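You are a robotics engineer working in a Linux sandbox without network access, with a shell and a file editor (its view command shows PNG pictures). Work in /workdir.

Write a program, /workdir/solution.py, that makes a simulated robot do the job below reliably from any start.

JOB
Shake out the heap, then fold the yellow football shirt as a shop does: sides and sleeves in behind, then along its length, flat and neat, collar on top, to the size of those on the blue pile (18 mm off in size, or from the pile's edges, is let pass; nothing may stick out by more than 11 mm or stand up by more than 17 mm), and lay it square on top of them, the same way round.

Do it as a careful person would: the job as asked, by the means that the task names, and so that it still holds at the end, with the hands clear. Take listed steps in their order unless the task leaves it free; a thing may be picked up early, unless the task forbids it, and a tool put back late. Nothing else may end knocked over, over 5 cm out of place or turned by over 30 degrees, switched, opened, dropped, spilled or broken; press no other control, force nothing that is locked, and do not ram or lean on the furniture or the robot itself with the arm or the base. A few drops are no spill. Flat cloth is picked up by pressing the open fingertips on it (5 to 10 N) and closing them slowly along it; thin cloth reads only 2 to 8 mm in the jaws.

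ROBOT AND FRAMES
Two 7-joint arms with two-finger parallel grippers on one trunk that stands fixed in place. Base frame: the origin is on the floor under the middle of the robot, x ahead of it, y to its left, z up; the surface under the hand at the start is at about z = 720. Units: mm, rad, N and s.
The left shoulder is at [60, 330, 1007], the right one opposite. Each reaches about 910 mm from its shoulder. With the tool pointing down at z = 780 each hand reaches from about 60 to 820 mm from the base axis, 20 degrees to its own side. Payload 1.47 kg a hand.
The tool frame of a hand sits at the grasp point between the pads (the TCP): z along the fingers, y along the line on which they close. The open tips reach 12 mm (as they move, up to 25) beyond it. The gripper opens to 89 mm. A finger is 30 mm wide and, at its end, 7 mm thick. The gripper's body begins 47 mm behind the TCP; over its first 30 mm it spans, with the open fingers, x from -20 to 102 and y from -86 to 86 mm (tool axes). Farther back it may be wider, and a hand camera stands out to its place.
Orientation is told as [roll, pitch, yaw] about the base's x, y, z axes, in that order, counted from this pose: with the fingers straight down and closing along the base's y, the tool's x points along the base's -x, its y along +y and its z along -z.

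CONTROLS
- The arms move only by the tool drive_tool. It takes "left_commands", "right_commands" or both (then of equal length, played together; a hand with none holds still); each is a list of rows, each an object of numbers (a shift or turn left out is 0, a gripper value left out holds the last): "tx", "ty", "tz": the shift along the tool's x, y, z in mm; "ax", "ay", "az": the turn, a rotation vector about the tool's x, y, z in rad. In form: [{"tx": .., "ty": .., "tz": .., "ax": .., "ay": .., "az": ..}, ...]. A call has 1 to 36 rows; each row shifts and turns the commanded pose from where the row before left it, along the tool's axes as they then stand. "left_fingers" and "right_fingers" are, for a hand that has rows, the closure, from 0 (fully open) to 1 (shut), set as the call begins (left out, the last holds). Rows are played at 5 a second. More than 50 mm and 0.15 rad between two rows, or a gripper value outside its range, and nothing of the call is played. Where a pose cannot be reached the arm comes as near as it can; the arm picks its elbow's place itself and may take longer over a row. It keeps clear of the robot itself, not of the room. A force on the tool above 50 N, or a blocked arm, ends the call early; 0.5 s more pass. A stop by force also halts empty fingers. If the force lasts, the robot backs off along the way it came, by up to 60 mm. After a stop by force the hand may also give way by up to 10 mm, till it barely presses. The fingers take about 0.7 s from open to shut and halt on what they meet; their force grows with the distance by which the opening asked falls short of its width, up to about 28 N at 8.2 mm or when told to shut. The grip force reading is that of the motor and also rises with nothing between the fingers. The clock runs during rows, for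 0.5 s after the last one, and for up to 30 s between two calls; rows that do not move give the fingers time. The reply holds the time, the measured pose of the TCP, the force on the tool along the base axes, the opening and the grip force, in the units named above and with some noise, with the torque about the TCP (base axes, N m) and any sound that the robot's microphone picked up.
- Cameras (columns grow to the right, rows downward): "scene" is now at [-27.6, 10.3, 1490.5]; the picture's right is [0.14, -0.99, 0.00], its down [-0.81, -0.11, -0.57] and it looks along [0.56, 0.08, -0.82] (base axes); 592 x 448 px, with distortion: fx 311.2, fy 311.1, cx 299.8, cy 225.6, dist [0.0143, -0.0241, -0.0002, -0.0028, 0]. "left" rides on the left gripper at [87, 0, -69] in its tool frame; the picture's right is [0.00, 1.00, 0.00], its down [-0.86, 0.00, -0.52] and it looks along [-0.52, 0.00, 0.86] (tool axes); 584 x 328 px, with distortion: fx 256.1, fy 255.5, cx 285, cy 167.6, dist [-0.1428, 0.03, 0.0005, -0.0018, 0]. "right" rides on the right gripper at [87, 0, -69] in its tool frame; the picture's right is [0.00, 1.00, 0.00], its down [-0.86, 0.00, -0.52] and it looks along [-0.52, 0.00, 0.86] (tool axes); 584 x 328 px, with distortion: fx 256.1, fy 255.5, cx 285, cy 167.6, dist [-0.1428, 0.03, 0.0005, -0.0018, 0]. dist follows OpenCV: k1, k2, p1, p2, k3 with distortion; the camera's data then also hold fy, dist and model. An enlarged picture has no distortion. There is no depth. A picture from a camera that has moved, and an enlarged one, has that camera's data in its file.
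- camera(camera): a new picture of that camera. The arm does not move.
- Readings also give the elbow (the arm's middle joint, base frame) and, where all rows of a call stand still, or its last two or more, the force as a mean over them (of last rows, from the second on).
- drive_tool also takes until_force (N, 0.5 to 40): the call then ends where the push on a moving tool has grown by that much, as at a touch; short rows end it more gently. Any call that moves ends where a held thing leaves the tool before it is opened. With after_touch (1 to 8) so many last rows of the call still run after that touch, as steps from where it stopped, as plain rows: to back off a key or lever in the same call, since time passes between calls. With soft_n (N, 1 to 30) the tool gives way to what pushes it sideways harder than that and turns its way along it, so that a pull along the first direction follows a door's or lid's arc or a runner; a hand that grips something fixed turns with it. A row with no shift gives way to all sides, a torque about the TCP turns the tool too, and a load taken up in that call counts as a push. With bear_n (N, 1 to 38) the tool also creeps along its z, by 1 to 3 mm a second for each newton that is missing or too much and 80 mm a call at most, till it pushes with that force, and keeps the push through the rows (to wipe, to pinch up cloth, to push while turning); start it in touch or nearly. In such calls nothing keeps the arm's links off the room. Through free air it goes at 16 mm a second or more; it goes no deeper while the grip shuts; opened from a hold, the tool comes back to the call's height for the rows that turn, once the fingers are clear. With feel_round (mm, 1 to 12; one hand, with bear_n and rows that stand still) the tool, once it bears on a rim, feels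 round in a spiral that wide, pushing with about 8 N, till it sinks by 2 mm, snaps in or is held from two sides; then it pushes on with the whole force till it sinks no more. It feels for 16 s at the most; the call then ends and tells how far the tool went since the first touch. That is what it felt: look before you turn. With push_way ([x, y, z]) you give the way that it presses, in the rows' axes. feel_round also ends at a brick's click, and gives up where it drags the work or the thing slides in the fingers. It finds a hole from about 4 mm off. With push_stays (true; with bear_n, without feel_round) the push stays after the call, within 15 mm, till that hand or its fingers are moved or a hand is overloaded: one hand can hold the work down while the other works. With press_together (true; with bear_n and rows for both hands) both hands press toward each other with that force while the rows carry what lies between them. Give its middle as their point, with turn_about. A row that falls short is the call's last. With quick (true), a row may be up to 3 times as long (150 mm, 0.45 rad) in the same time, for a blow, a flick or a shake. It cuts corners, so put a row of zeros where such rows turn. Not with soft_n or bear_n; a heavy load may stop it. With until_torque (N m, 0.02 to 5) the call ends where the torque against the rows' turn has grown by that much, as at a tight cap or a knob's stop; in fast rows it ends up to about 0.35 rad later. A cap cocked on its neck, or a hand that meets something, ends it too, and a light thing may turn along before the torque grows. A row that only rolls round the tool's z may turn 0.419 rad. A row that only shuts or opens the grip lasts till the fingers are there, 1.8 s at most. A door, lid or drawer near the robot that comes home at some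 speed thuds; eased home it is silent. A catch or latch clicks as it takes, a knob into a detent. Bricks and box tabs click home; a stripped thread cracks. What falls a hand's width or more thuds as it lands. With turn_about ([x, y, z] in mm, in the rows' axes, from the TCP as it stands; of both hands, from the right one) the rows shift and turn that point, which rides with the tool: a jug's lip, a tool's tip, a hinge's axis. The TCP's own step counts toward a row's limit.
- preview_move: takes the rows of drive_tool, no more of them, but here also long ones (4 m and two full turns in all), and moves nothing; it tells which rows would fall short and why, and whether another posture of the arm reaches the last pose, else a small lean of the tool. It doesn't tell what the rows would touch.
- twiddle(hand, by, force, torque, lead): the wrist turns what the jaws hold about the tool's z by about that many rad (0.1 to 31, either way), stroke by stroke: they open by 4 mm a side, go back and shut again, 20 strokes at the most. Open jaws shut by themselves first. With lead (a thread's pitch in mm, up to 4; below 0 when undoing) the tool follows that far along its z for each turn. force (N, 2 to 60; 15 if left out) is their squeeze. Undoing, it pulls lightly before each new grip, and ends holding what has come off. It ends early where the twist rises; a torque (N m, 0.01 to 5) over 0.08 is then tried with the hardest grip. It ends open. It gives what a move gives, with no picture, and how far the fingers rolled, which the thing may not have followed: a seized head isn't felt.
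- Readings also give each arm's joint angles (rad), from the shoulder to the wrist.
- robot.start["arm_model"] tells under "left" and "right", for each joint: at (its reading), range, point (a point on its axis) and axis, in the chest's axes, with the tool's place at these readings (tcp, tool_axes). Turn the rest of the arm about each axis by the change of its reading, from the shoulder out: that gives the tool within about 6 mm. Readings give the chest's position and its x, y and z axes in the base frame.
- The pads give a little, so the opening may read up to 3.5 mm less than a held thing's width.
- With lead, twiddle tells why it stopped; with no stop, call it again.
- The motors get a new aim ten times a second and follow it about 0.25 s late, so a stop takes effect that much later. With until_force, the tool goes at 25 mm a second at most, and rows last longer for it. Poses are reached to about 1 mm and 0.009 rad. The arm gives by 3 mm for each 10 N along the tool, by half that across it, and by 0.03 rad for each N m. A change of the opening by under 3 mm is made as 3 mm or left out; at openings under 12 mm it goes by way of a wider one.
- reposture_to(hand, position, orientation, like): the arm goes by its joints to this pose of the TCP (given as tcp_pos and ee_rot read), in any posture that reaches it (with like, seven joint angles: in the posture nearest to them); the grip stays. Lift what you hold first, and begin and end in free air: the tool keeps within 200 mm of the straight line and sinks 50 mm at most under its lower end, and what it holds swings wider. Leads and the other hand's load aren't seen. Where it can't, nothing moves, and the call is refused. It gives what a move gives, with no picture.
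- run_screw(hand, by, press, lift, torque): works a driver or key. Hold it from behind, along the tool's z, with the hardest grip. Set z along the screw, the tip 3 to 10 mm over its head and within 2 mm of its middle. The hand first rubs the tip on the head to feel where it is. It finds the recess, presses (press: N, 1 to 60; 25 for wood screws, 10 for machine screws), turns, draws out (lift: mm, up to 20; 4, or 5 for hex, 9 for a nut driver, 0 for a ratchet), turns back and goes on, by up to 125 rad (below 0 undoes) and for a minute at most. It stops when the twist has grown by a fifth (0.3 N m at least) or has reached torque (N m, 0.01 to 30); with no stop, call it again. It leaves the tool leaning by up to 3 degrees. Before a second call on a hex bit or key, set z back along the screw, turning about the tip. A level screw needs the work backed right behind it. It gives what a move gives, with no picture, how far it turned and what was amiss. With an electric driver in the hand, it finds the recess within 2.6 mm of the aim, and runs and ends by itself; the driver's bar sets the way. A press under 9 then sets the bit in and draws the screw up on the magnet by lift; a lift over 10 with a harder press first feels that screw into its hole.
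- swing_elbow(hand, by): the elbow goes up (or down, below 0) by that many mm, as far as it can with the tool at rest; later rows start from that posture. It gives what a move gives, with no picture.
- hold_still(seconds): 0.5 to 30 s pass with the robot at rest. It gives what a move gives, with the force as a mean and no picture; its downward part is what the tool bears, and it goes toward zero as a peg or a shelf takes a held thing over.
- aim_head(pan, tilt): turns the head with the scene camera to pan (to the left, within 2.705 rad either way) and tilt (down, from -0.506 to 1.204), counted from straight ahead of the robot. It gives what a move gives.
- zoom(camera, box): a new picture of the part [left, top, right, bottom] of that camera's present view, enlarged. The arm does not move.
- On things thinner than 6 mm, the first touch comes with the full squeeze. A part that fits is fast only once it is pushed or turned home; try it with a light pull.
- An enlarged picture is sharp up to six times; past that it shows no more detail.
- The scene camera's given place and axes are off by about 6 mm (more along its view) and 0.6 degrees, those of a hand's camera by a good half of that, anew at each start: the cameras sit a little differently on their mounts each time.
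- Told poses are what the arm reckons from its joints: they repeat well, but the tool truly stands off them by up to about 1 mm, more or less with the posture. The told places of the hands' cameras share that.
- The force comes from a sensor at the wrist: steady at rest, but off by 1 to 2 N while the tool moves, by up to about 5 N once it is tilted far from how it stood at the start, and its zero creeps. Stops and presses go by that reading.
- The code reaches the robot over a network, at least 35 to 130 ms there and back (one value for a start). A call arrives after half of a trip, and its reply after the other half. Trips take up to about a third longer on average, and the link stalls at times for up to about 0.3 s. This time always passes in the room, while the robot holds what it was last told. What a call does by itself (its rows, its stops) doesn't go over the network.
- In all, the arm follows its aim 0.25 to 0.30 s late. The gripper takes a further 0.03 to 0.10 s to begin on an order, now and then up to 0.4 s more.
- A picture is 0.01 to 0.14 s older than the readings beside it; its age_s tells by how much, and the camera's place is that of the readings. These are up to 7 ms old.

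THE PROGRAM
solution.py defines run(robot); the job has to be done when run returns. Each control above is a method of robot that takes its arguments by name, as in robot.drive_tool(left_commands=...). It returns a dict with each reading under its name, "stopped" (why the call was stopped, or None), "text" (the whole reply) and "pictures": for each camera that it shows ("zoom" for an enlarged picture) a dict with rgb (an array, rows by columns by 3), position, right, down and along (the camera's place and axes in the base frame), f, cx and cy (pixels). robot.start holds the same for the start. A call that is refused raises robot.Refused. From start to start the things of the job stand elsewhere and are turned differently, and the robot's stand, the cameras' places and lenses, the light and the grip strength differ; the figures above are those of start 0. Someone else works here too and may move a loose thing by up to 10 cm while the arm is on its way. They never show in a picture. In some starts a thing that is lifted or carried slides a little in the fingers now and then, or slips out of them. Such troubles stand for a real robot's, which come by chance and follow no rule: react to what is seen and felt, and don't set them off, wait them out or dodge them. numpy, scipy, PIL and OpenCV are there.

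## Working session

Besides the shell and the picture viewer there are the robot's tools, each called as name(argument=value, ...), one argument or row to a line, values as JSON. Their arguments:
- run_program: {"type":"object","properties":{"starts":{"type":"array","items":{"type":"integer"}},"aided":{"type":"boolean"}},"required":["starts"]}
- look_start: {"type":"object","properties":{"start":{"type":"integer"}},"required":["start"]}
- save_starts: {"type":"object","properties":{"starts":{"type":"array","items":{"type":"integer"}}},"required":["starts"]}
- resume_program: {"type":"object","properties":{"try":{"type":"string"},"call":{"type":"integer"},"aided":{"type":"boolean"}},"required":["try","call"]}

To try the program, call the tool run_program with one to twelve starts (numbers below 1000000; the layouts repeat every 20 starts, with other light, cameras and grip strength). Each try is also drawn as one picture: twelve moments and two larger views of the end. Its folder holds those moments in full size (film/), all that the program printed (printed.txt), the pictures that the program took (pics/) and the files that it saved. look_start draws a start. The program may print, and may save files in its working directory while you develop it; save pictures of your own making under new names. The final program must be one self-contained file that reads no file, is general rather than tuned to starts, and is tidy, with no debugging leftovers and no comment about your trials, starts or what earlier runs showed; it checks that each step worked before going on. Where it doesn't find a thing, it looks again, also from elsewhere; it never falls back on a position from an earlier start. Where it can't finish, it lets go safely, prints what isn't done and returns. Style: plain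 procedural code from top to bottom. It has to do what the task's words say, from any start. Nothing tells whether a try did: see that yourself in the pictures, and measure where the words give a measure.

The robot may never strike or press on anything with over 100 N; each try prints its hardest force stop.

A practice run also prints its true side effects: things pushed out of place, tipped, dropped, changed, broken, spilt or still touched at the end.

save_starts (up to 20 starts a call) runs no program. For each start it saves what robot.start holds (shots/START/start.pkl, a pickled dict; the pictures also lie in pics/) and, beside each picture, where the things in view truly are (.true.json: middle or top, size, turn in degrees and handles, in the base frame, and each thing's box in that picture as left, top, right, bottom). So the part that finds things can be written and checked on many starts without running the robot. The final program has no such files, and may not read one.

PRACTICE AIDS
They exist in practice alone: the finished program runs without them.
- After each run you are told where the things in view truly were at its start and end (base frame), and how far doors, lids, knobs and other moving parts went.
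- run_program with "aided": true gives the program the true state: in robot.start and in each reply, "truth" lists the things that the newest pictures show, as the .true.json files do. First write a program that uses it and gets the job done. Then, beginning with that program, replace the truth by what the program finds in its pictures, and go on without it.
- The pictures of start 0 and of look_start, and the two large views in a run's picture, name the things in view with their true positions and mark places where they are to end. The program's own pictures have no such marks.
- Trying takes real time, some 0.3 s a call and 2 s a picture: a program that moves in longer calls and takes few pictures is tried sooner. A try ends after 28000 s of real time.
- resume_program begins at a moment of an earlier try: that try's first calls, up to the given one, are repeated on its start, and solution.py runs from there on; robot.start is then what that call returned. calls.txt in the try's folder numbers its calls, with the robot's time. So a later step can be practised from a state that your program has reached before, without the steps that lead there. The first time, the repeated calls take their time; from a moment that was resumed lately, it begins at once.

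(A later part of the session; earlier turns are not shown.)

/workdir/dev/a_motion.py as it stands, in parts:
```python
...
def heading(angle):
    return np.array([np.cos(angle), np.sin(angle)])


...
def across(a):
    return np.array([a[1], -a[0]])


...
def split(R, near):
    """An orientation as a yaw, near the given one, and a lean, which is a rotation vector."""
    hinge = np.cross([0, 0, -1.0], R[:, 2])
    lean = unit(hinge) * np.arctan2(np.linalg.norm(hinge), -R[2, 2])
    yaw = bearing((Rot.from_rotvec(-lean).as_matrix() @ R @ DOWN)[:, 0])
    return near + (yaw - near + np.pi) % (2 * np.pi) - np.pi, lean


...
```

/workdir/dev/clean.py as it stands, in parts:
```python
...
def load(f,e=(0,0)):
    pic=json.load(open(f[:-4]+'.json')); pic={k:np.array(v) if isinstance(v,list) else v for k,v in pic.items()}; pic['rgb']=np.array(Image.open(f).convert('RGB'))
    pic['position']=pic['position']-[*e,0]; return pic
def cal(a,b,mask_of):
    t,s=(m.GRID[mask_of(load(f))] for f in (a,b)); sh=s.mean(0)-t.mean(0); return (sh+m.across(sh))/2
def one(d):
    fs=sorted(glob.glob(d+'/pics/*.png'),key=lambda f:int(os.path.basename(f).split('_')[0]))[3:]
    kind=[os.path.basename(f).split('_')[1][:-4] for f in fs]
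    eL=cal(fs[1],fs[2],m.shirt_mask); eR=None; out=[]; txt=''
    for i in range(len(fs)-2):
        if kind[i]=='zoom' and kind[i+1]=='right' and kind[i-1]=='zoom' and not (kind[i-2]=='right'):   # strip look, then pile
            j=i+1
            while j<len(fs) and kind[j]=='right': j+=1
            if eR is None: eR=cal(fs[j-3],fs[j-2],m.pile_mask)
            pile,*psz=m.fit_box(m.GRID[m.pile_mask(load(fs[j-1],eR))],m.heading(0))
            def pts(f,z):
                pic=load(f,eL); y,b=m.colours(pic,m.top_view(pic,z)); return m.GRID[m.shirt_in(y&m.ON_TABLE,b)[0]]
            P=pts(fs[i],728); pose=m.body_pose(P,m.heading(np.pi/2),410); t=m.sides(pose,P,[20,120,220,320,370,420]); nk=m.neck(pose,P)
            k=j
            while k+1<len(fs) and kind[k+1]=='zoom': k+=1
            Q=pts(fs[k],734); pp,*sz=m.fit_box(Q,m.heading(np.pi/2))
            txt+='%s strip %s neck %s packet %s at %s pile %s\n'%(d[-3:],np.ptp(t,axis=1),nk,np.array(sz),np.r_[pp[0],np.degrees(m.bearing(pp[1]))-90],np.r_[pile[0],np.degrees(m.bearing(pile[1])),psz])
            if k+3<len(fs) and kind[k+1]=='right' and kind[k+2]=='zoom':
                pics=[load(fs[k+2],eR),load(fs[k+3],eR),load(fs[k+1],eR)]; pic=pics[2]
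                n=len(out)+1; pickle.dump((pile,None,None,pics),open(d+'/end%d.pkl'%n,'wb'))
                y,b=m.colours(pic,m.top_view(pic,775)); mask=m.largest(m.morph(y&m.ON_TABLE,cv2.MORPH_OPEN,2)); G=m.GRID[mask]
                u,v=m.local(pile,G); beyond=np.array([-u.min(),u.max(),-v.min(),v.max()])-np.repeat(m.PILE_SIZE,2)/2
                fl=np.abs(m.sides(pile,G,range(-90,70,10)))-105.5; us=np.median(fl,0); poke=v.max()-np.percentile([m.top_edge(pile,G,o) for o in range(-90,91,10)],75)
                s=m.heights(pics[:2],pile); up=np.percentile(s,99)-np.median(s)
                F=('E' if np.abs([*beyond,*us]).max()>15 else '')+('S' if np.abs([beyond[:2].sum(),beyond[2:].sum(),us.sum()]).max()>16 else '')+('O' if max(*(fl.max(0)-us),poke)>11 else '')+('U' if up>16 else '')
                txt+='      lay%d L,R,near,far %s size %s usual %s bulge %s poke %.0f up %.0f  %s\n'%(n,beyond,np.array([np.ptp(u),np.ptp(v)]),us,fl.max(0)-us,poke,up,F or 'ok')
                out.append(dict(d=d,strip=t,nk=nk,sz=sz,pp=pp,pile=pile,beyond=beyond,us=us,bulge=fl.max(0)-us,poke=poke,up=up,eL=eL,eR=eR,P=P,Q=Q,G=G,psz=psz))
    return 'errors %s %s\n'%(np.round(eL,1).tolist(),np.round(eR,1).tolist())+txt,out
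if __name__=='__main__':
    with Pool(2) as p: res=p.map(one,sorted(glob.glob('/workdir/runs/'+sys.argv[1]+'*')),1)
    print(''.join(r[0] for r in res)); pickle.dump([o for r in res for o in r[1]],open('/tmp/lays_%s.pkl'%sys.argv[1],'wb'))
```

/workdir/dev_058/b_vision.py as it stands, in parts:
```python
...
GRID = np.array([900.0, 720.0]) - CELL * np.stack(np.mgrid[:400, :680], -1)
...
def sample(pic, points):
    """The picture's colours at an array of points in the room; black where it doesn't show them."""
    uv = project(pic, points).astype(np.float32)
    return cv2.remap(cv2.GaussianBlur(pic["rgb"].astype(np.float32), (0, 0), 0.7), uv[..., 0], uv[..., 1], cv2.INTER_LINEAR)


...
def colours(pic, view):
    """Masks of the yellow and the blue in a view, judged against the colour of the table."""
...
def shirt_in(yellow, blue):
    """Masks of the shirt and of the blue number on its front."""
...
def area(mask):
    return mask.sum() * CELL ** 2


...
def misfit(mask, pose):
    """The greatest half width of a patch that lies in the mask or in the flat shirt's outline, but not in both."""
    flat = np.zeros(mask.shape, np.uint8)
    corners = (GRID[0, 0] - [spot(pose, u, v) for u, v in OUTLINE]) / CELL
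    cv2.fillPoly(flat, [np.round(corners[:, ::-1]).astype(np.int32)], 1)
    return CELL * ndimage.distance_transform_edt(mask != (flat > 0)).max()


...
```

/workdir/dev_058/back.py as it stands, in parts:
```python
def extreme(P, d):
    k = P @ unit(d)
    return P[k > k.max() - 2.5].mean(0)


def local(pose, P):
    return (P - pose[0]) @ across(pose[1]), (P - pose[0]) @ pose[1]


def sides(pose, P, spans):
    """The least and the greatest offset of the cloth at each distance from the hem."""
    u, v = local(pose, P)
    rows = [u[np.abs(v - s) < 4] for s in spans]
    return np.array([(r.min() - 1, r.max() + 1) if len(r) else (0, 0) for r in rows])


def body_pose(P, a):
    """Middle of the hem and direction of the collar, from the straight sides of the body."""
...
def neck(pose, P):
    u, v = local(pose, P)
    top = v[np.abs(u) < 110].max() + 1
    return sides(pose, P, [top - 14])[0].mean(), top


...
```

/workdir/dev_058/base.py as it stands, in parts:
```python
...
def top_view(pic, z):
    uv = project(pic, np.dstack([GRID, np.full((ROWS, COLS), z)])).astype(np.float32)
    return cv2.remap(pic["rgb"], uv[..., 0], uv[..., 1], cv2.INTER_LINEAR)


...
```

View /tmp/s.png

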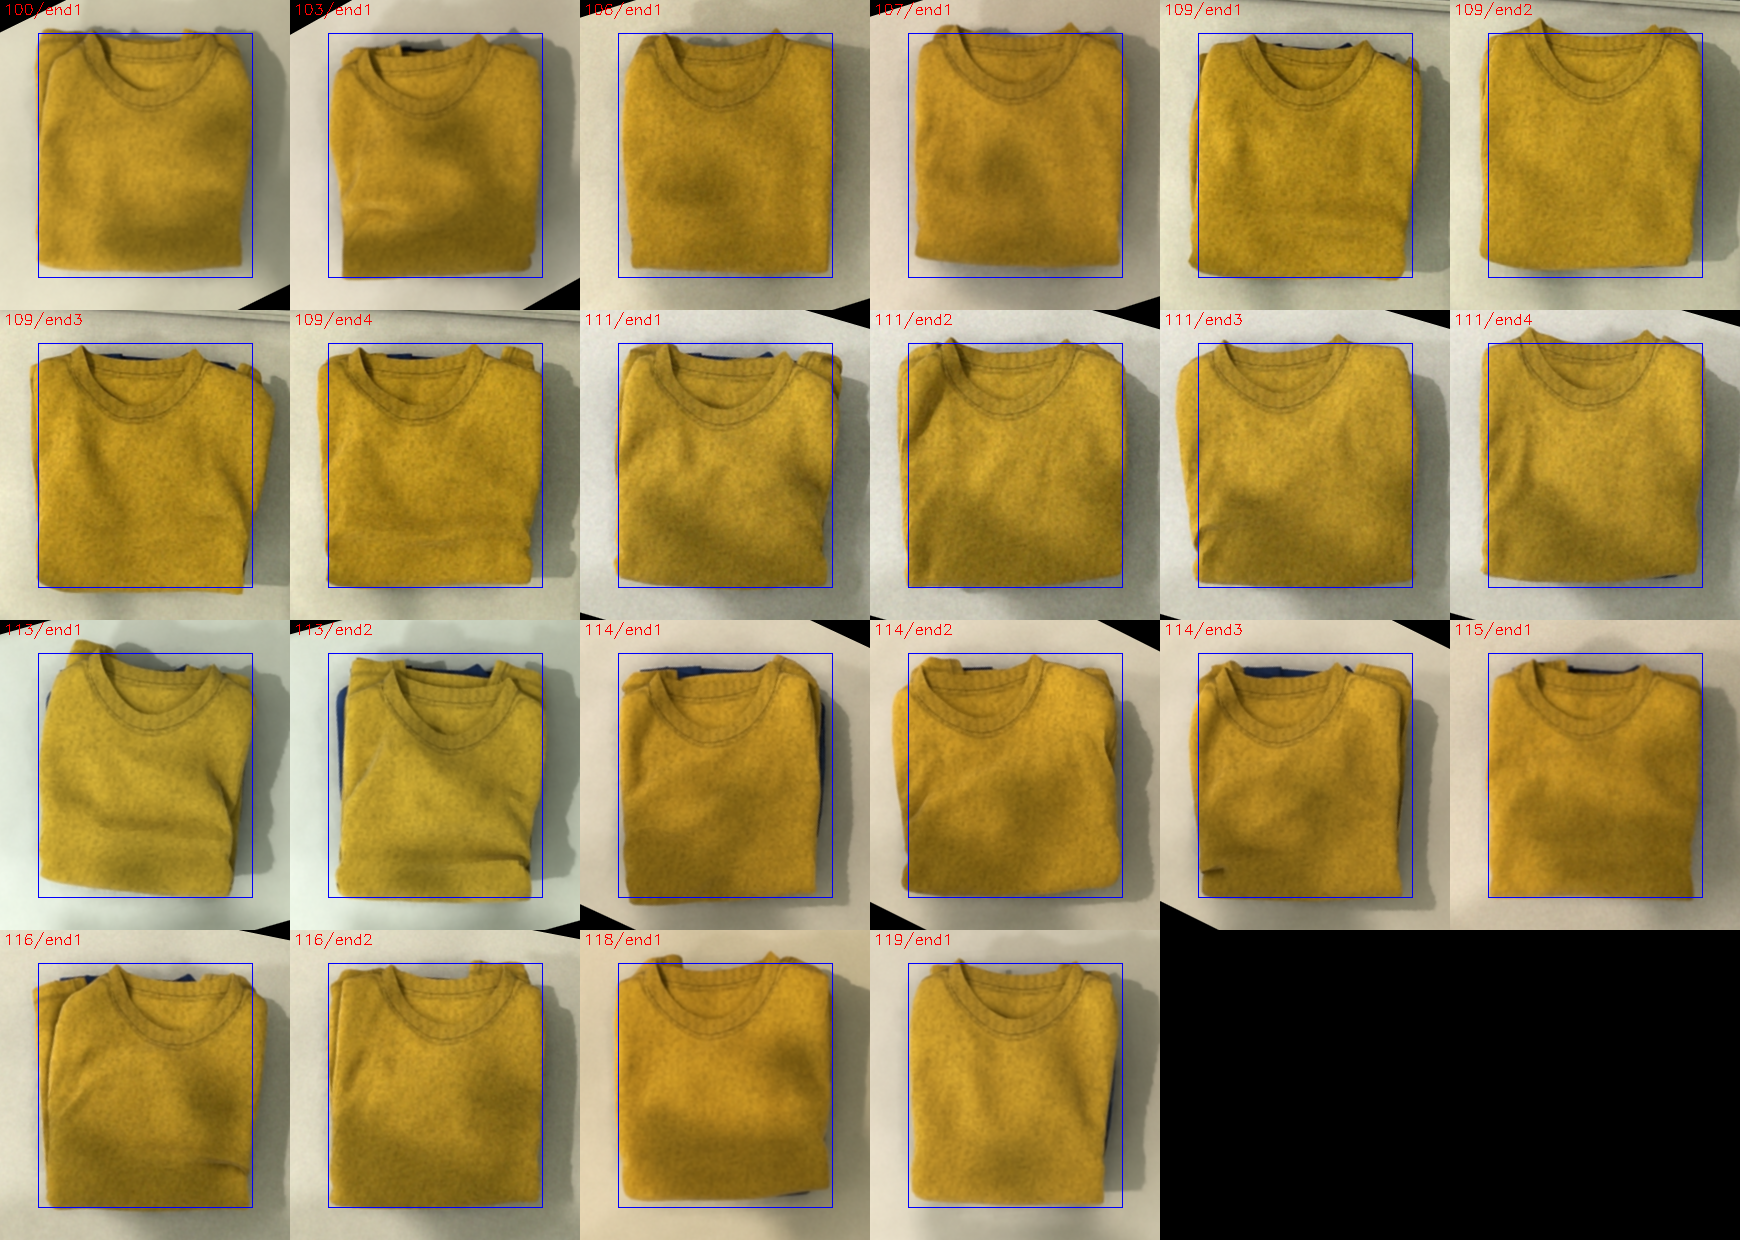

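View /tmp/o.png

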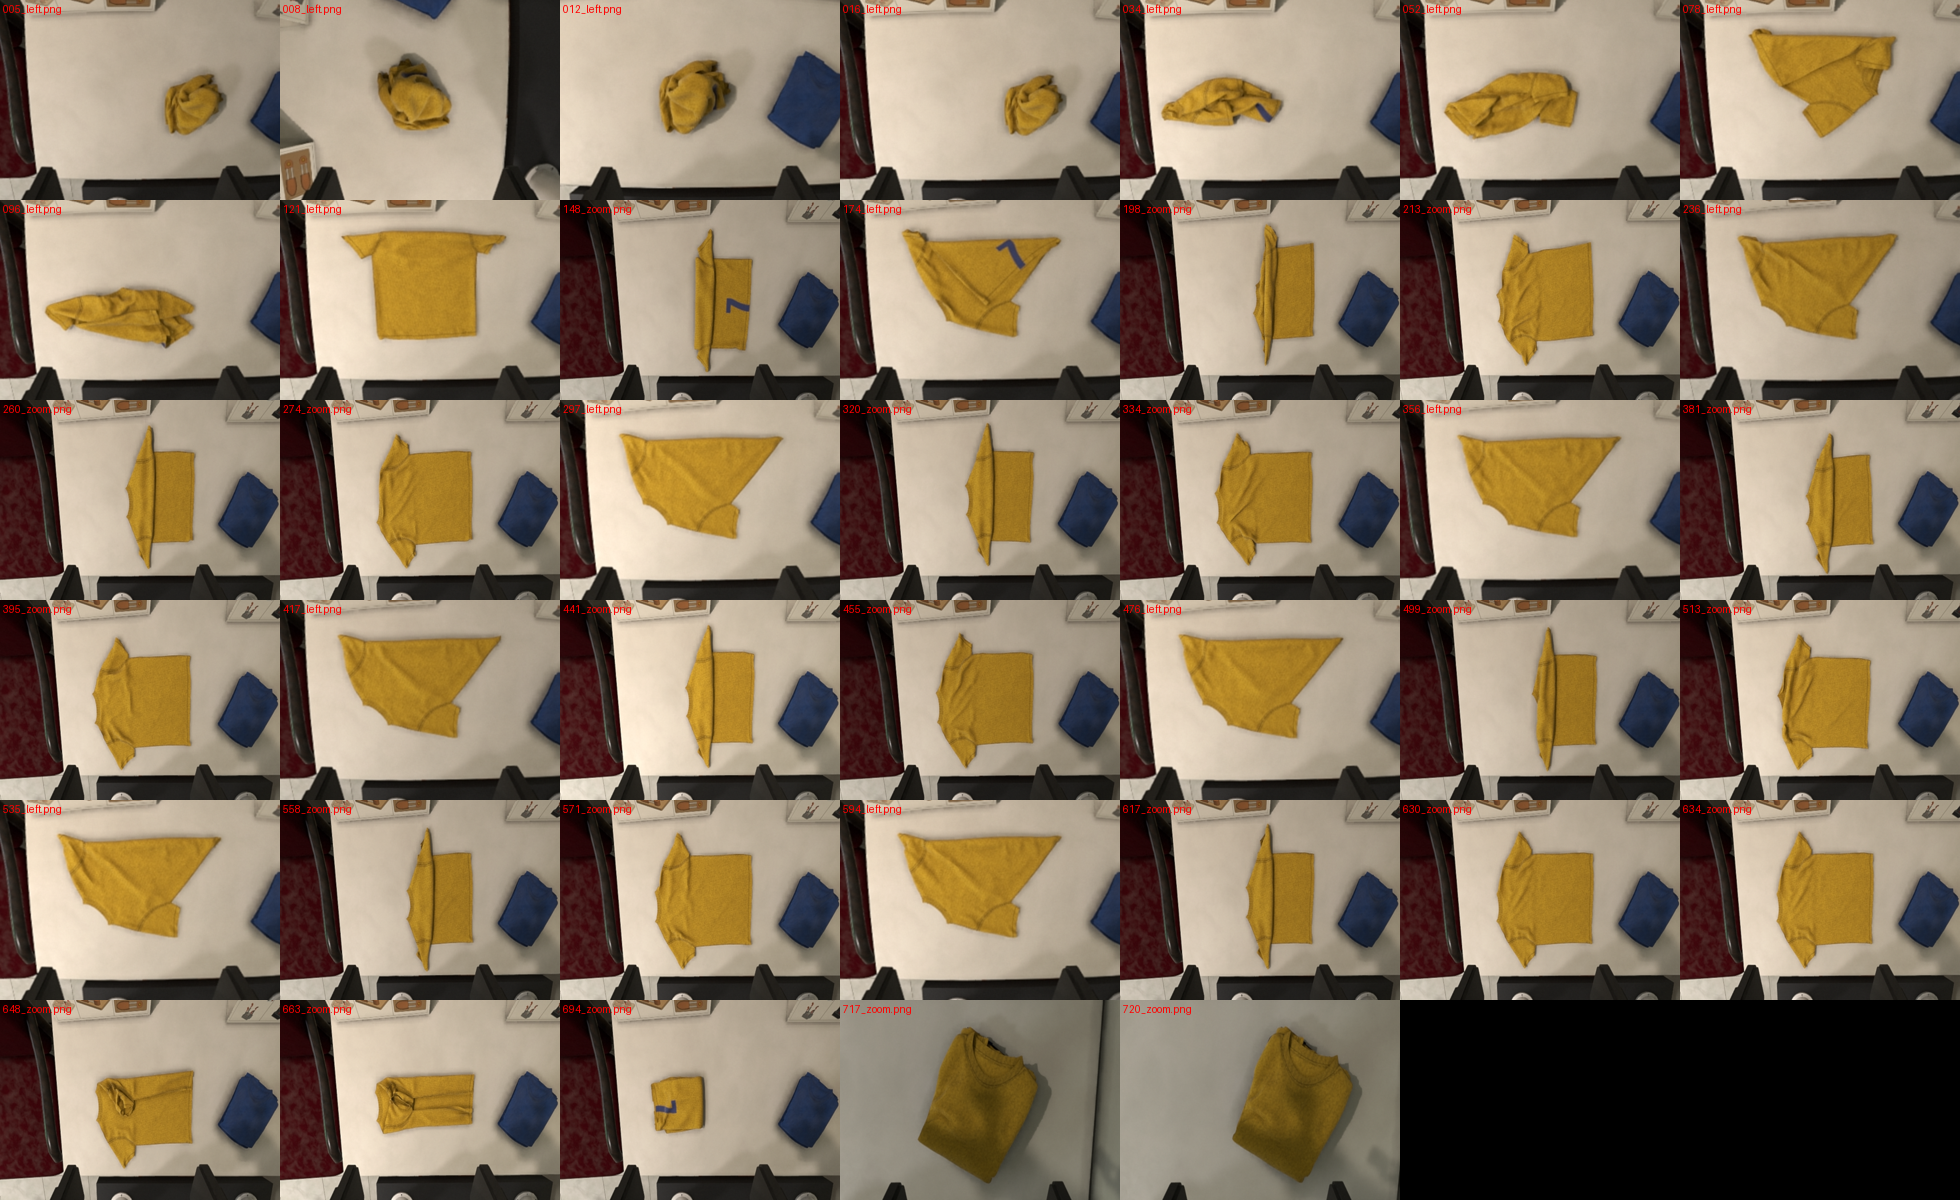

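```bash
cd /workdir/dev; cat > cleanpull.py <<'E'
import sys
from clean import *
def one2(d):
    fs=sorted(glob.glob(d+'/pics/*.png'),key=lambda f:int(os.path.basename(f).split('_')[0]))[3:]
    kind=[os.path.basename(f).split('_')[1][:-4] for f in fs]
    eL=cal(fs[1],fs[2],m.shirt_mask); txt=d[-3:]+' e=%s: '%np.round(eL,1).tolist(); keep=[]; near=[]; prev=None
    for i,f in enumerate(fs):
        if kind[i]=='left': txt+='.'; continue
        if kind[i]=='right': txt+='R'; continue
        pic=load(f,eL)
        if pic['position'][1]<0: continue
        y,b=m.colours(pic,m.top_view(pic,724)); mask,num=m.shirt_in(y&m.ON_TABLE,b); P=m.GRID[mask]; A=m.area(mask)
        if A<60000: txt+=' P'; continue
        pose=m.body_pose(P,m.heading(np.pi/2)); w=np.ptp(m.sides(pose,P,[60,100]),axis=1).mean(); nk=m.neck(pose,P)
        if w>300 or nk[1]<400:
            txt+=' (%s%d,%d,m%d)'%('^' if m.area(num)>=300 else '',pose[0][1],nk[1],m.misfit(mask,pose))
            if nk[1]>400 and kind[i-1]=='zoom' and prev is not None and prev<400: keep.append((d[-3:],f,eL,m.misfit(mask,pose)))
        elif w>240: txt+=' F%d'%w; P0,pose0=P,pose
        else:
            txt+=' S%d'%w; V=[30,130,230,330,400]; s0,s1=m.sides(pose0,P0,V),m.sides(pose0,P,V)
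            far=m.sides(pose0,P0,[30,60,340,380])[:,1]; n0=m.neck(pose0,P0); ah,asl=far[:2].mean()-198,.75*far[2:].mean()+.25*n0[0]-202
            tip=m.local(pose0,m.extreme(P0,-m.across(pose0[1])+.2*pose0[1])); line=ah+(asl-ah)*(np.array(V)-20)/(tip[1]-20)
            near.append(np.r_[s0[:,1],s1[:,1]-s0[:,1],s0[:,0],s1[:,0]-line,np.ptp(s1,axis=1),line,tip,n0,eL])
        prev=nk[1]
    return txt,keep,near
if __name__=='__main__':
    with Pool(2) as p: res=p.map(one2,sorted(glob.glob('/workdir/runs/'+sys.argv[1]+'*')),1)
    print('\n'.join(r[0] for r in res))
    R=np.array([n for r in res for n in r[2]]); np.save('/tmp/R2.npy',R); print(R.mean(0)[:30].reshape(6,5),R.mean(0)[30:]); print(R.std(0)[:30].reshape(6,5))
    outs=[]
    for name,f,eL,mis in [k for r in res for k in r[1]]:
        X,Y=np.meshgrid(np.arange(790,190,-2.0),np.arange(480,160,-2.0),indexing='ij')
        im=m.sample(load(f,eL),np.dstack([X,Y,np.full(X.shape,724.)])); im=np.clip(im*230/np.percentile(im[...,0],90),0,255).astype(np.uint8).copy()
        cv2.putText(im,'%s m%d'%(name,mis),(3,14),0,0.5,(255,0,0),1); outs.append(im)
    while len(outs)%12: outs.append(outs[0]*0)
    Image.fromarray(np.vstack([np.hstack(outs[i:i+12]) for i in range(0,len(outs),12)])).save('/tmp/s.png')
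E
python3 cleanpull.py 060
```

```text
100 e=[2.1, 6.7]: ....... (^-30,321,m75). (-52,321,m75) (-40,478,m12) (-40,478,m12) F282 S203RRRRR PR
103 e=[-0.2, -4.3]: ......... (^-8,267,m100). (-26,290,m94) (-19,469,m15). (-27,329,m72) (-21,463,m16). (-20,322,m75) (-15,470,m15). (-18,322,m76) (-13,475,m18). (-26,328,m72) (-21,471,m10). (-35,301,m89) (-6,439,m21). (-23,321,m77) (-15,473,m17). (-26,327,m72) (-22,471,m15) (-22,471,m15) F271 S190RRRRR PR
106 e=[4.0, 2.8]: ....... (-52,348,m63) (-38,469,m12) (-38,469,m12) F271 S195RRRR PR
107 e=[6.2, 2.8]: ....... (-43,341,m64) (-42,471,m16) (-42,471,m16) F273 S201RRRR PR
109 e=[0.5, 2.1]: ...................... (-40,339,m66) (-39,476,m14) (-39,476,m14) F269 S215RRRRR PR.R.... (-54,349,m62) (-48,480,m14) (-48,480,m14) F271 S203RR PR.R.... (^-22,290,m91). (-53,334,m68) (-44,474,m14) (-44,474,m14) F270 S208RR PR.R.... (^-37,311,m80). (-50,352,m60) (-50,478,m15) (-50,478,m15) F268 S205RR PR
111 e=[2.4, -0.3]: ....... (^-32,302,m85). (-40,329,m71) (-28,463,m8) (-28,463,m7) F267 S203RRRRR PR.R...... (-40,330,m71) (-31,465,m8) (-31,465,m8) F272 S212RR PR.R.... (-44,332,m70) (-38,464,m12) (-38,465,m12) F266 S213RR PR.R...... (-40,330,m71) (-32,467,m12) (-32,467,m12) F267 S206RR PR
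113 e=[4.2, -1.2]: .............. (-42,325,m80) (-28,472,m10) (-28,472,m10) F273 S194RRRRR PR.R......... (^-24,311,m81). (-36,325,m74) (-32,469,m17) (-32,469,m16) F273 S193RR PR
114 e=[4.4, -3.8]: ....... (^-17,302,m86). (-49,345,m64) (-48,477,m12) (-48,477,m12) F274 S197RRRR PR.R....... (-22,306,m84) (-13,470,m14) (-13,471,m14) F270 S207R PR.R........ (-19,314,m80) (-12,473,m17). (-45,328,m72) (-45,474,m12) (-45,474,m12) F274 S200R PR
115 e=[-1.2, -0.6]: ........... (^-41,314,m82). (-54,349,m62) (-52,481,m14) (-52,481,m14) F266 S205RRRRR PR
116 e=[-1.0, -1.8]: ....... (-43,312,m78). (-40,337,m67) (-38,470,m12) (-38,470,m13) F276 S203RRRRR PR.R.... (^-42,311,m79). (-46,340,m66) (-44,475,m14) (-44,475,m13) F276 S202RR PR
118 e=[5.8, 1.6]: ....... (^-56,314,m78). (-58,353,m60) (-58,484,m14) (-58,484,m14) F273 S205RRRRR PR
119 e=[0.3, 3.5]: ....... (^-26,313,m79). (-54,349,m61) (-53,483,m16) (-53,483,m16) F280 S197RRRR PR
[[ 134.  137.  138.  138.  139.]
 [  -8.   -5.   -4.   -2.   -2.]
 [-135. -137. -138. -204. -169.]
 [  -9.   -1.    8.   15.   19.]
 [ 199.  205.  206.  208.  210.]
 [ -64.  -72.  -80.  -87.  -92.]] [-226.  359.   34.  474.    2.    0.]
[[ 3.  2.  3.  4.  4.]
 [ 3.  2.  2.  3.  3.]
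 [ 3.  2.  3.  8. 18.]
 [ 4.  5.  6.  6.  5.]
 [ 5.  7.  8.  7.  7.]
 [ 2.  3.  3.  4.  5.]]
```

View /tmp/s.png

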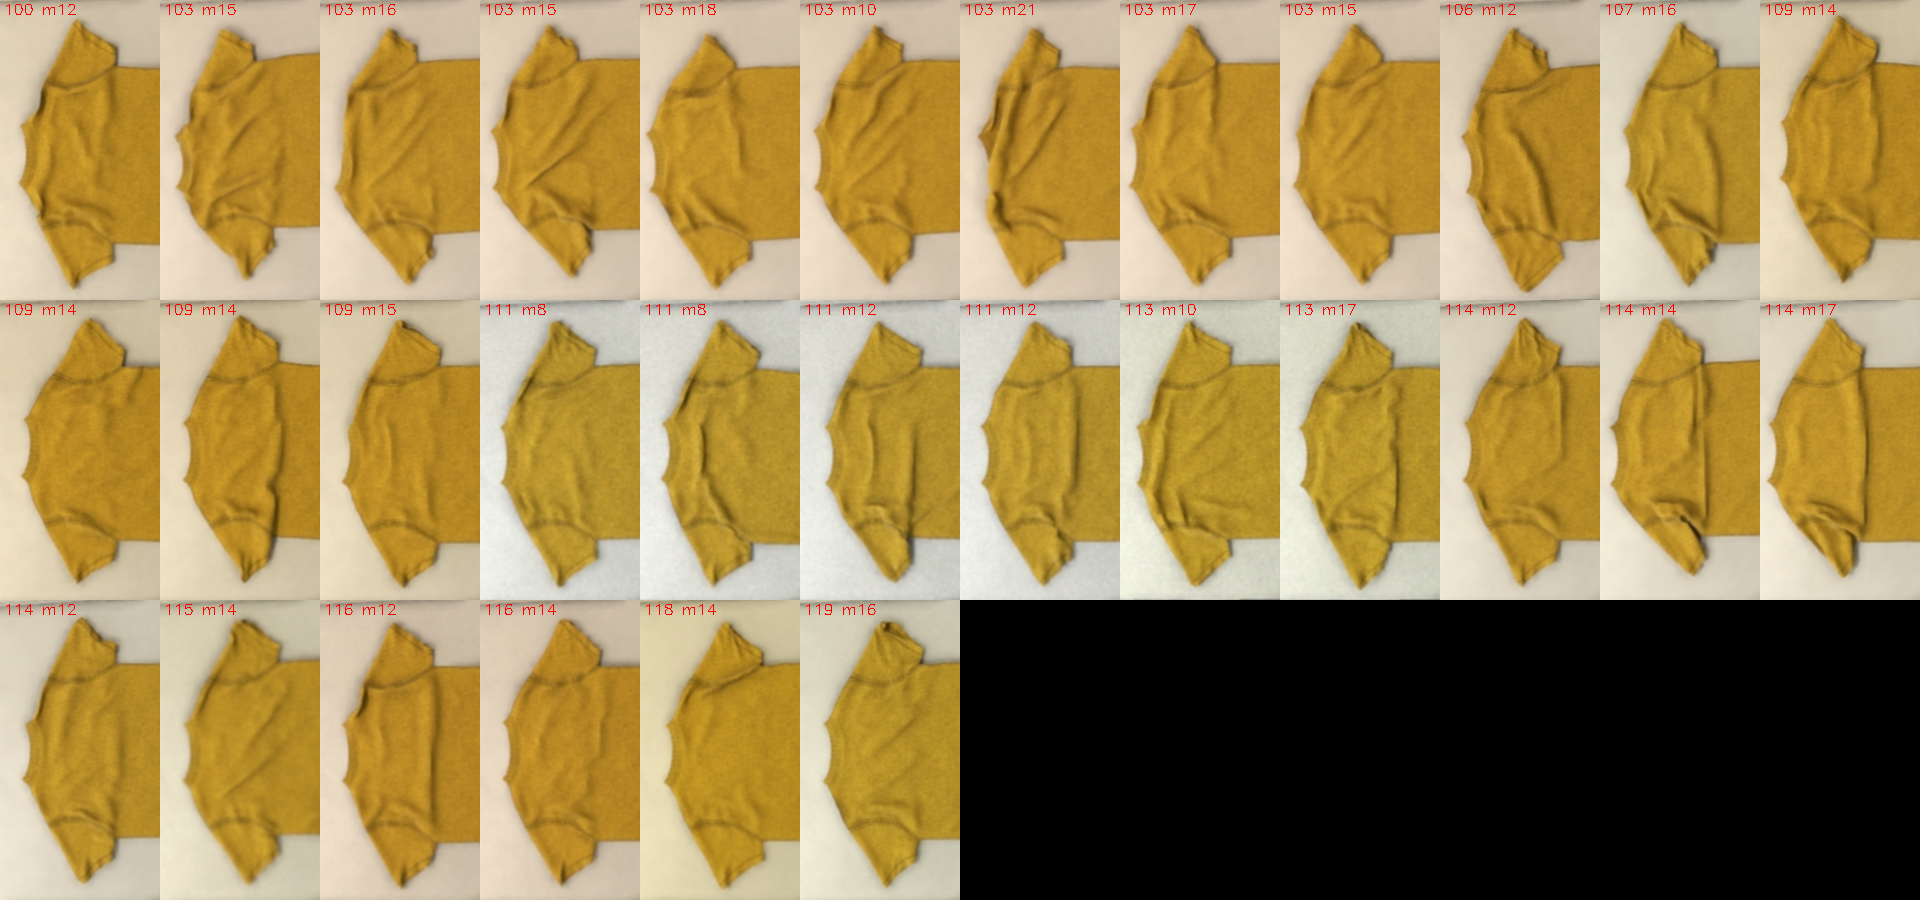

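```bash
cd /workdir/dev; python3 - <<'E'
from clean import *
import re
for s,names in (('103',[213,274,334,395,455,513,571,630]),):
    d='/workdir/runs/060_start'+s
    for n in names:
        pic=load(d+'/pics/%03d_zoom.png'%n,(-0.2,-4.3)); y,b=m.colours(pic,m.top_view(pic,724)); mask,num=m.shirt_in(y&m.ON_TABLE,b); P=m.GRID[mask]; pose=m.body_pose(P,m.heading(np.pi/2))
        u,v=m.local(pose,P); print(s,n,[int(np.sum(sd*u>178)*4) for sd in (1,-1)],round(u.max()),round(u.min()),np.round(pose[1],3).tolist(),np.ptp(m.sides(pose,P,range(40,141,20)),axis=1),m.neck(pose,P),m.area(mask),m.area(num))
import glob
for d in sorted(glob.glob('/workdir/runs/056*')+glob.glob('/workdir/runs/059*')):
    print(d[-2:],[ (re.search(r'misfit ([\d.]+)',l)[1][:4],re.findall(r'\d+\.?\d*',l.split('misfit')[1])[-2:]) for l in open(d+'/log.txt') if l.startswith('crosswise') and float(re.search(r'misfit ([\d.]+)',l)[1])<30])
d='/workdir/runs/060_start109'
fs=sorted(glob.glob(d+'/pics/*.png'),key=lambda f:int(os.path.basename(f).split('_')[0]))[6:27]
from PIL import ImageDraw
W=Image.new('RGB',(7*280,((len(fs)+6)//7)*200))
for i,f in enumerate(fs):
    im=Image.open(f).convert('RGB'); im=(im.crop((120,10,470,260)) if 'left' in f else im).resize((280,200)); ImageDraw.Draw(im).text((3,3),os.path.basename(f),fill='red'); W.paste(im,(i%7*280,i//7*200))
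W.save('/tmp/o.png')
E
```

```text
103 213 [3536, 5592] 237 -262 [-0.103, 0.995] [347. 345. 345. 345. 343. 343.] [-16. 470.] 162560.0 0.0
103 274 [3540, 6932] 238 -271 [-0.043, 0.999] [339. 339. 341. 341. 341. 341.] [-19. 463.] 164700.0 0.0
103 334 [3572, 5668] 239 -260 [-0.025, 1.0] [341. 341. 337. 337. 339. 337.] [-25. 470.] 162312.0 0.0
103 395 [3348, 6732] 239 -265 [-0.035, 0.999] [343. 343. 343. 341. 341. 339.] [-10. 475.] 165928.0 0.0
103 455 [3936, 7044] 243 -269 [-0.029, 1.0] [337. 339. 339. 339. 341. 339.] [-19. 472.] 165596.0 0.0
103 513 [4080, 7384] 246 -268 [0.015, 1.0] [341. 341. 341. 339. 339. 339.] [-22. 440.] 158656.0 0.0
103 571 [4000, 6812] 252 -266 [-0.035, 0.999] [341. 341. 341. 339. 339. 339.] [ -9. 473.] 166244.0 0.0
103 630 [4096, 6832] 247 -269 [-0.028, 1.0] [341. 341. 339. 339. 337. 339.] [-19. 472.] 166276.0 0.0
60 [('16.0', ['6492.0', '6116.0'])]
61 [('14.1', ['5316.0', '6876.0'])]
63 [('24.1', ['2180.0', '5756.0']), ('20.0', ['5456.0', '6212.0']), ('18.4', ['5224.0', '7020.0'])]
65 [('12.1', ['7256.0', '5792.0'])]
66 [('14.1', ['6864.0', '6004.0'])]
67 [('12.1', ['7288.0', '6848.0'])]
69 [('10.7', ['5592.0', '5740.0'])]
70 [('14.4', ['6384.0', '6920.0'])]
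73 [('8.0', ['5784.0', '6248.0'])]
74 [('14.1', ['5800.0', '6592.0'])]
78 [('12.6', ['5484.0', '6340.0'])]
79 [('15.6', ['5000.0', '6020.0'])]
81 [('12.6', ['5676.0', '6116.0'])]
82 [('14.5', ['6900.0', '5924.0'])]
84 [('10.0', ['6896.0', '5840.0'])]
85 [('12.1', ['5584.0', '4492.0'])]
88 [('8.94', ['7180.0', '6060.0'])]
89 [('10.7', ['6120.0', '7092.0'])]
90 [('12.1', ['6568.0', '7400.0'])]
91 [('12.6', ['5348.0', '6372.0'])]
92 [('16.1', ['6640.0', '5832.0'])]
95 [('10.0', ['6504.0', '6372.0'])]
96 [('12.6', ['5620.0', '4988.0']), ('13.4', ['7020.0', '6508.0'])]
97 [('12.0', ['7932.0', '6952.0'])]
```

View /tmp/o.png

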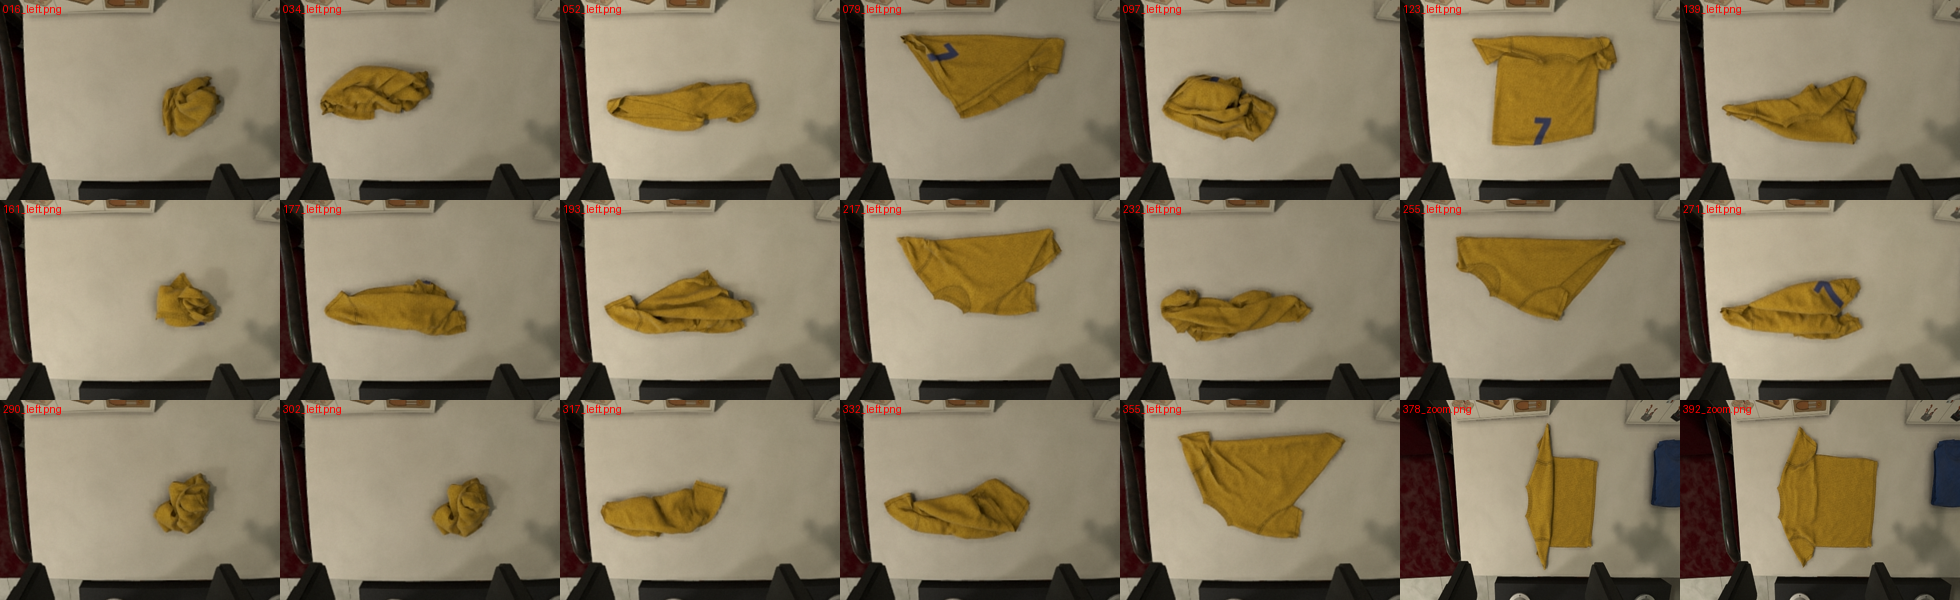

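```bash
cd /workdir/dev; ls; wc -l a_motion.py b_vision.py c_spread.py d_fold.py; cat d_fold.py
```

```text
a_motion.py
b_vision.py
back.py
base.py
build.sh
c_spread.py
camerr.py
clean.py
cleanpull.py
crops.py
crops2.py
d_fold.py
dbg.py
e20.py
e21.py
e22.py
e23.py
e24.py
e25.py
e26.py
e37.py
e38.py
e39.py
e41.py
e42.py
e43.py
e44.py
e47.py
e57.py
e58.py
farend.py
final.sh
fit_dev.py
flatq.py
hts.py
judge.py
kin.py
lim.py
mock.py
mockall.py
mockcal.py
mockfetch.py
mockfold.py
mocklay.py
near.py
old
ov.sh
pileview.py
pinches.py
place.py
prim.py
prof.py
pulls.py
pulls2.py
recheck.py
rows.py
sheet.py
show.sh
solution_060.py
strips.py
strips2.py
swivel.py
tops.py
util.py
v.py
  250 a_motion.py
  275 b_vision.py
  185 c_spread.py
  182 d_fold.py
  892 total
# ---------------------------------------------------------------- folding

def arc(start, end, height, lift):
    """Points on the way of a corner that is folded over, ending at that height above the table."""
    for angle in np.linspace(0, np.pi, 9)[1:]:
        rise = max(lift * np.linalg.norm(end - start) / 2, 30) * np.sin(angle) + height * angle / np.pi
        yield start + (end - start) * (1 - np.cos(angle)) / 2, TABLE + max(rise, 14)


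def laid_out(z, width, length):
    """The shirt's points and pose in a close look; both are None unless its body is about that wide over that length."""
    mask = look(True, z)[0]
    if area(mask) < 30000:
        return None, None
    P = GRID[mask]
    pose = body_pose(P, heading(np.pi / 2), length)
    widths = np.ptp(sides(pose, P, range(40, length + 1, 20)), axis=1)
    log('widths', widths)  #DBG
    return (P, pose) if np.abs(widths - width).max() < 40 else (None, None)


def fold_side(side):
    """Folds the far (1) or the near (-1) side in, with its sleeve, so that the strip narrows a little toward the hem.

    The near sleeve is too close to the shoulder for an upright hand; it is taken at a slant, by its upper edge."""
    slant, lift, height, drift = (0.0, 0.8, 16, 2) if side > 0 else (1.0, 0.6, 30, -10)
    into = np.array([-side * np.cos(slant), -np.sin(slant)])
    for extra in (0, 6, -3):
        P, pose = laid_out(TABLE + 5, 2 * HEM[0] if side > 0 else HEM[0] + 108, 200)
        if pose is None:
            return False
        if side > 0:
            at_hem, at_sleeve = 98, 0.8 * neck(pose, P)[0] + 106
        else:
            far = sides(pose, P, [30, 60, 340, 380])[:, 1]
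            at_hem, at_sleeve = far[:2].mean() - 198, 0.75 * far[2:].mean() + 0.25 * neck(pose, P)[0] - 202
        tip = local(pose, extreme(P, side * across(pose[1]) + 0.2 * pose[1]))
        grip = tip + (10 + extra) * into
        edge = sides(pose, P, [15, 20, 25])[:, (side + 1) // 2].mean()
        log('fold', side, 'tip', tip, 'edge', edge, 'line', at_hem, at_sleeve, 'neck', neck(pose, P))  #DBG
        yaws = {h: CAMERAS_INWARD[h] + bearing(pose[1]) - np.pi / 2 for h in HANDS}
        if pinch({"left": (spot(pose, *grip), yaws["left"] - slant),
                  "right": (spot(pose, edge - side * (9 + extra), 18), yaws["right"])}, 0.7):
            u, v = grip + 10 * into
            sleeve = arc(tips("left")[:2], spot(pose, 2 * at_sleeve - u, v + drift), height, lift)
            hem = arc(tips("right")[:2], spot(pose, 2 * at_hem - edge + side * (26 + extra), 21), 14, 0.85)
            turns = yaws["left"] + slant * np.linspace(-1, 1, 9)[1:]
            legs = ({"left": ([*p, y], yaw), "right": ([*q, z],)} for (p, y), (q, z), yaw in zip(sleeve, hem, turns))
            done = move(*legs, step=25) and holds(HANDS)
            if done and side < 0:
                # The leading finger brushes the sleeve out flat as the jaws open.
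                ahead = np.array([*heading(turns[-1] - np.pi / 2), 0])
                move(shifted(["left"], 14 * ahead), step=5, fingers={"left": 0.7})
                move(shifted(["left"], 38 * ahead - [0, 0, 10]), step=12)
            release(HANDS, 0.7)
            return done
    return False


def fold_half():
    """Folds the hem up to the collar."""
    for extra in (0, 6, -3):
        P, pose = laid_out(TABLE + 8, 200, 410)
        if pose is None:
            return False
        log('strip', sides(pose, P, np.arange(20, 460, 40)).T, neck(pose, P))  #DBG
        hem = sides(pose, P, [15, 20, 25]).mean(0)
        width, angle = max(np.ptp(hem) - 44, 140), bearing(pose[1]) - np.pi
        start = spot(pose, hem.mean(), 13 + extra)
        if pinch(on_table(pair(start, TABLE, width, angle)), 0.6, tilt=-0.1 * pose[1]):
            end = spot(pose, sides(pose, P, [380, 400]).mean(), neck(pose, P)[1] - 23 - extra)
            done = move(*(pair(p, z, width + 6, angle) for p, z in arc(start, end, 26, 0.85)), step=30) and holds(HANDS)
            release(HANDS, 0.6)
            return done
    return False


def on_table(goals):
    return {h: (goal[0][:2], goal[1]) for h, goal in goals.items()}


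def lay_on_pile(pile, fussy):
    """Lifts the packet by its fold and lays it on the pile, drawing it toward the robot so that the collar comes up.

    On a far pile the left hand has to lie over; it grips farther out and makes up for the push that this gives."""
    stretch = np.linalg.norm(spot(pile, -70, 138) - SHOULDER["left"][:2])
    width, aside = 140 + np.clip(stretch - FULL_REACH, 0, 18), -3 - np.clip((stretch - 820) / 15, 0, 7)
    for extra in (0, 6, -3):
        mask = look(True, TABLE + 14)[0]
        if area(mask) < 30000:
            return False
        pose, *size = fit_box(GRID[mask], heading(np.pi / 2))
        log('packet', pose, size)  #DBG
        if np.abs(np.subtract(size, PILE_SIZE) + [4, -6]).max() > (18 if fussy else 60):
            return False
        start, end = bearing(pose[1]) - np.pi, bearing(pile[1])
        fold = spot(pose, 0, 22 + extra - size[1] / 2)
        if pinch(on_table(pair(fold, TABLE, width, start)), 0.42, tilt=-0.1 * pose[1]):
            break
    else:
        return False

    def along_pile(v):
        out = spot(pile, aside - width / 2, v) - SHOULDER["left"][:2]
        return spot(pile, aside, v) - unit(out) * max(np.linalg.norm(out) - FULL_REACH, 0)

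    def over_pile(*points):
        return [pair(along_pile(v), PILE_TOP + height, width, end) for v, height in points]

    rise = [pair(fold + v * pose[1], z, width, start) for v, z in ((10, 780), (40, 860), (90, 940), (120, 1030))]
    here, there = fold + 120 * pose[1], along_pile(138)
    carry = [pair(here + (there - here) * k ** 2, 1030, width, start + (end - start) * k) for k in np.linspace(0, 1, 7)[1:]]
    lower = over_pile((138, 213), (94, 196), (44, 168), (1, 131), (-33, 86), (-54, 44), (-61, 19))
    for legs in (rise, carry, lower):
        if not (move(*legs, step=28) and holds(HANDS)):
            put_down()
            return False
    # As the jaws open, the far fingers draw the pinched lip out flat.
    move(*over_pile((-73, 19)), step=5, fingers={h: 0.7 for h in HANDS})
    move(*over_pile((-95, 25), (-101, 85)), step=15)
    for v in (-92, 15):
        move(*over_pile((v, 85), (v, 80), (v, 27)), step=28, fingers={h: 1 for h in HANDS})
        stay(HANDS, 2, bear_n=8)
        move(*over_pile((v, 85)))
    return True


def faults_on_pile(pile):
    """What is amiss with the shirt on the pile, as seen from above."""
    park()
    pic = look_down("right", pile[0])
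    yellow, blue = colours(pic, top_view(pic, PILE_TOP + 14))
    mask = largest(morph(yellow & ON_TABLE, cv2.MORPH_OPEN, 2))
    if area(mask) < 0.5 * np.prod(PILE_SIZE):
        return ["the shirt doesn't lie on the pile"]
    u, v = local(pile, GRID[mask])
    beyond = np.array([-u.min(), u.max(), -v.min(), v.max()]) - np.repeat(PILE_SIZE, 2) / 2
    flanks = np.abs(sides(pile, GRID[mask], range(-90, 70, 10))) - PILE_SIZE[0] / 2
    usual = np.median(flanks, 0)
    poke = v.max() - np.percentile([top_edge(pile, GRID[mask], offset) for offset in range(-90, 91, 10)], 75)
    strays = np.abs(local(pile, GRID[morph(blue & ON_TABLE, cv2.MORPH_OPEN, 4)])).T - np.divide(PILE_SIZE, 2)
    box = [110, 32, 460, 228]
    pics = [picture("right", box), look_down("right", pile[0] + [0, 80], box=box)]
    surface = heights(pics, pile)
    dbg_end(pile, pics + [pic])  #DBG
    log('on pile', beyond, usual, 'bulge', flanks.max(0) - usual, poke, 'strays', strays.max(initial=-99), 'up', np.median(surface), np.percentile(surface, 99) - np.median(surface))  #DBG
    checks = {"its edges aren't those of the pile": np.abs([*beyond, *usual]).max() > 15 or strays.max(initial=0) > 25,
              "it isn't of the pile's size": np.abs([beyond[:2].sum(), beyond[2:].sum(), usual.sum()]).max() > 16,
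              "a part of it sticks out": max(*(flanks.max(0) - usual), poke) > 11,
              "a part of it stands up": np.percentile(surface, 99) - np.median(surface) > 16,
              "its collar isn't on top": area(blue & morph(hull(mask), cv2.MORPH_ERODE, 35)) > 200}
    return [fault for fault, found in checks.items() if found]


def run(robot):
    S.update(robot=robot, last=robot.start, aim={}, error={})
    dbg_begin()  #DBG
    for attempt in range(4):
        try:
            faults = ["the shirt isn't shaken out, folded or laid on the pile"]
            if not shake_out():
                break
            faults = ["the shirt isn't folded or laid on the pile"]
            if not (fold_side(1) and fold_side(-1) and fold_half()):
                continue
            park()
            pile = find_pile()
            if pile is None:
                faults = ["the blue pile wasn't found, so the folded shirt lies on the table"]
                break
            faults = ["the shirt isn't laid on the pile"]
            if lay_on_pile(pile, attempt < 3):
                faults = faults_on_pile(pile)
                log('faults', faults)  #DBG
                if S.get('once'): break  #DBG
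                if not faults:
                    break
        except robot.Refused as why:
            print("A move was refused:", why)
            put_down()
    park()
    print("Not done: " + "; ".join(faults) if faults else "The shirt lies folded on the pile.")
```

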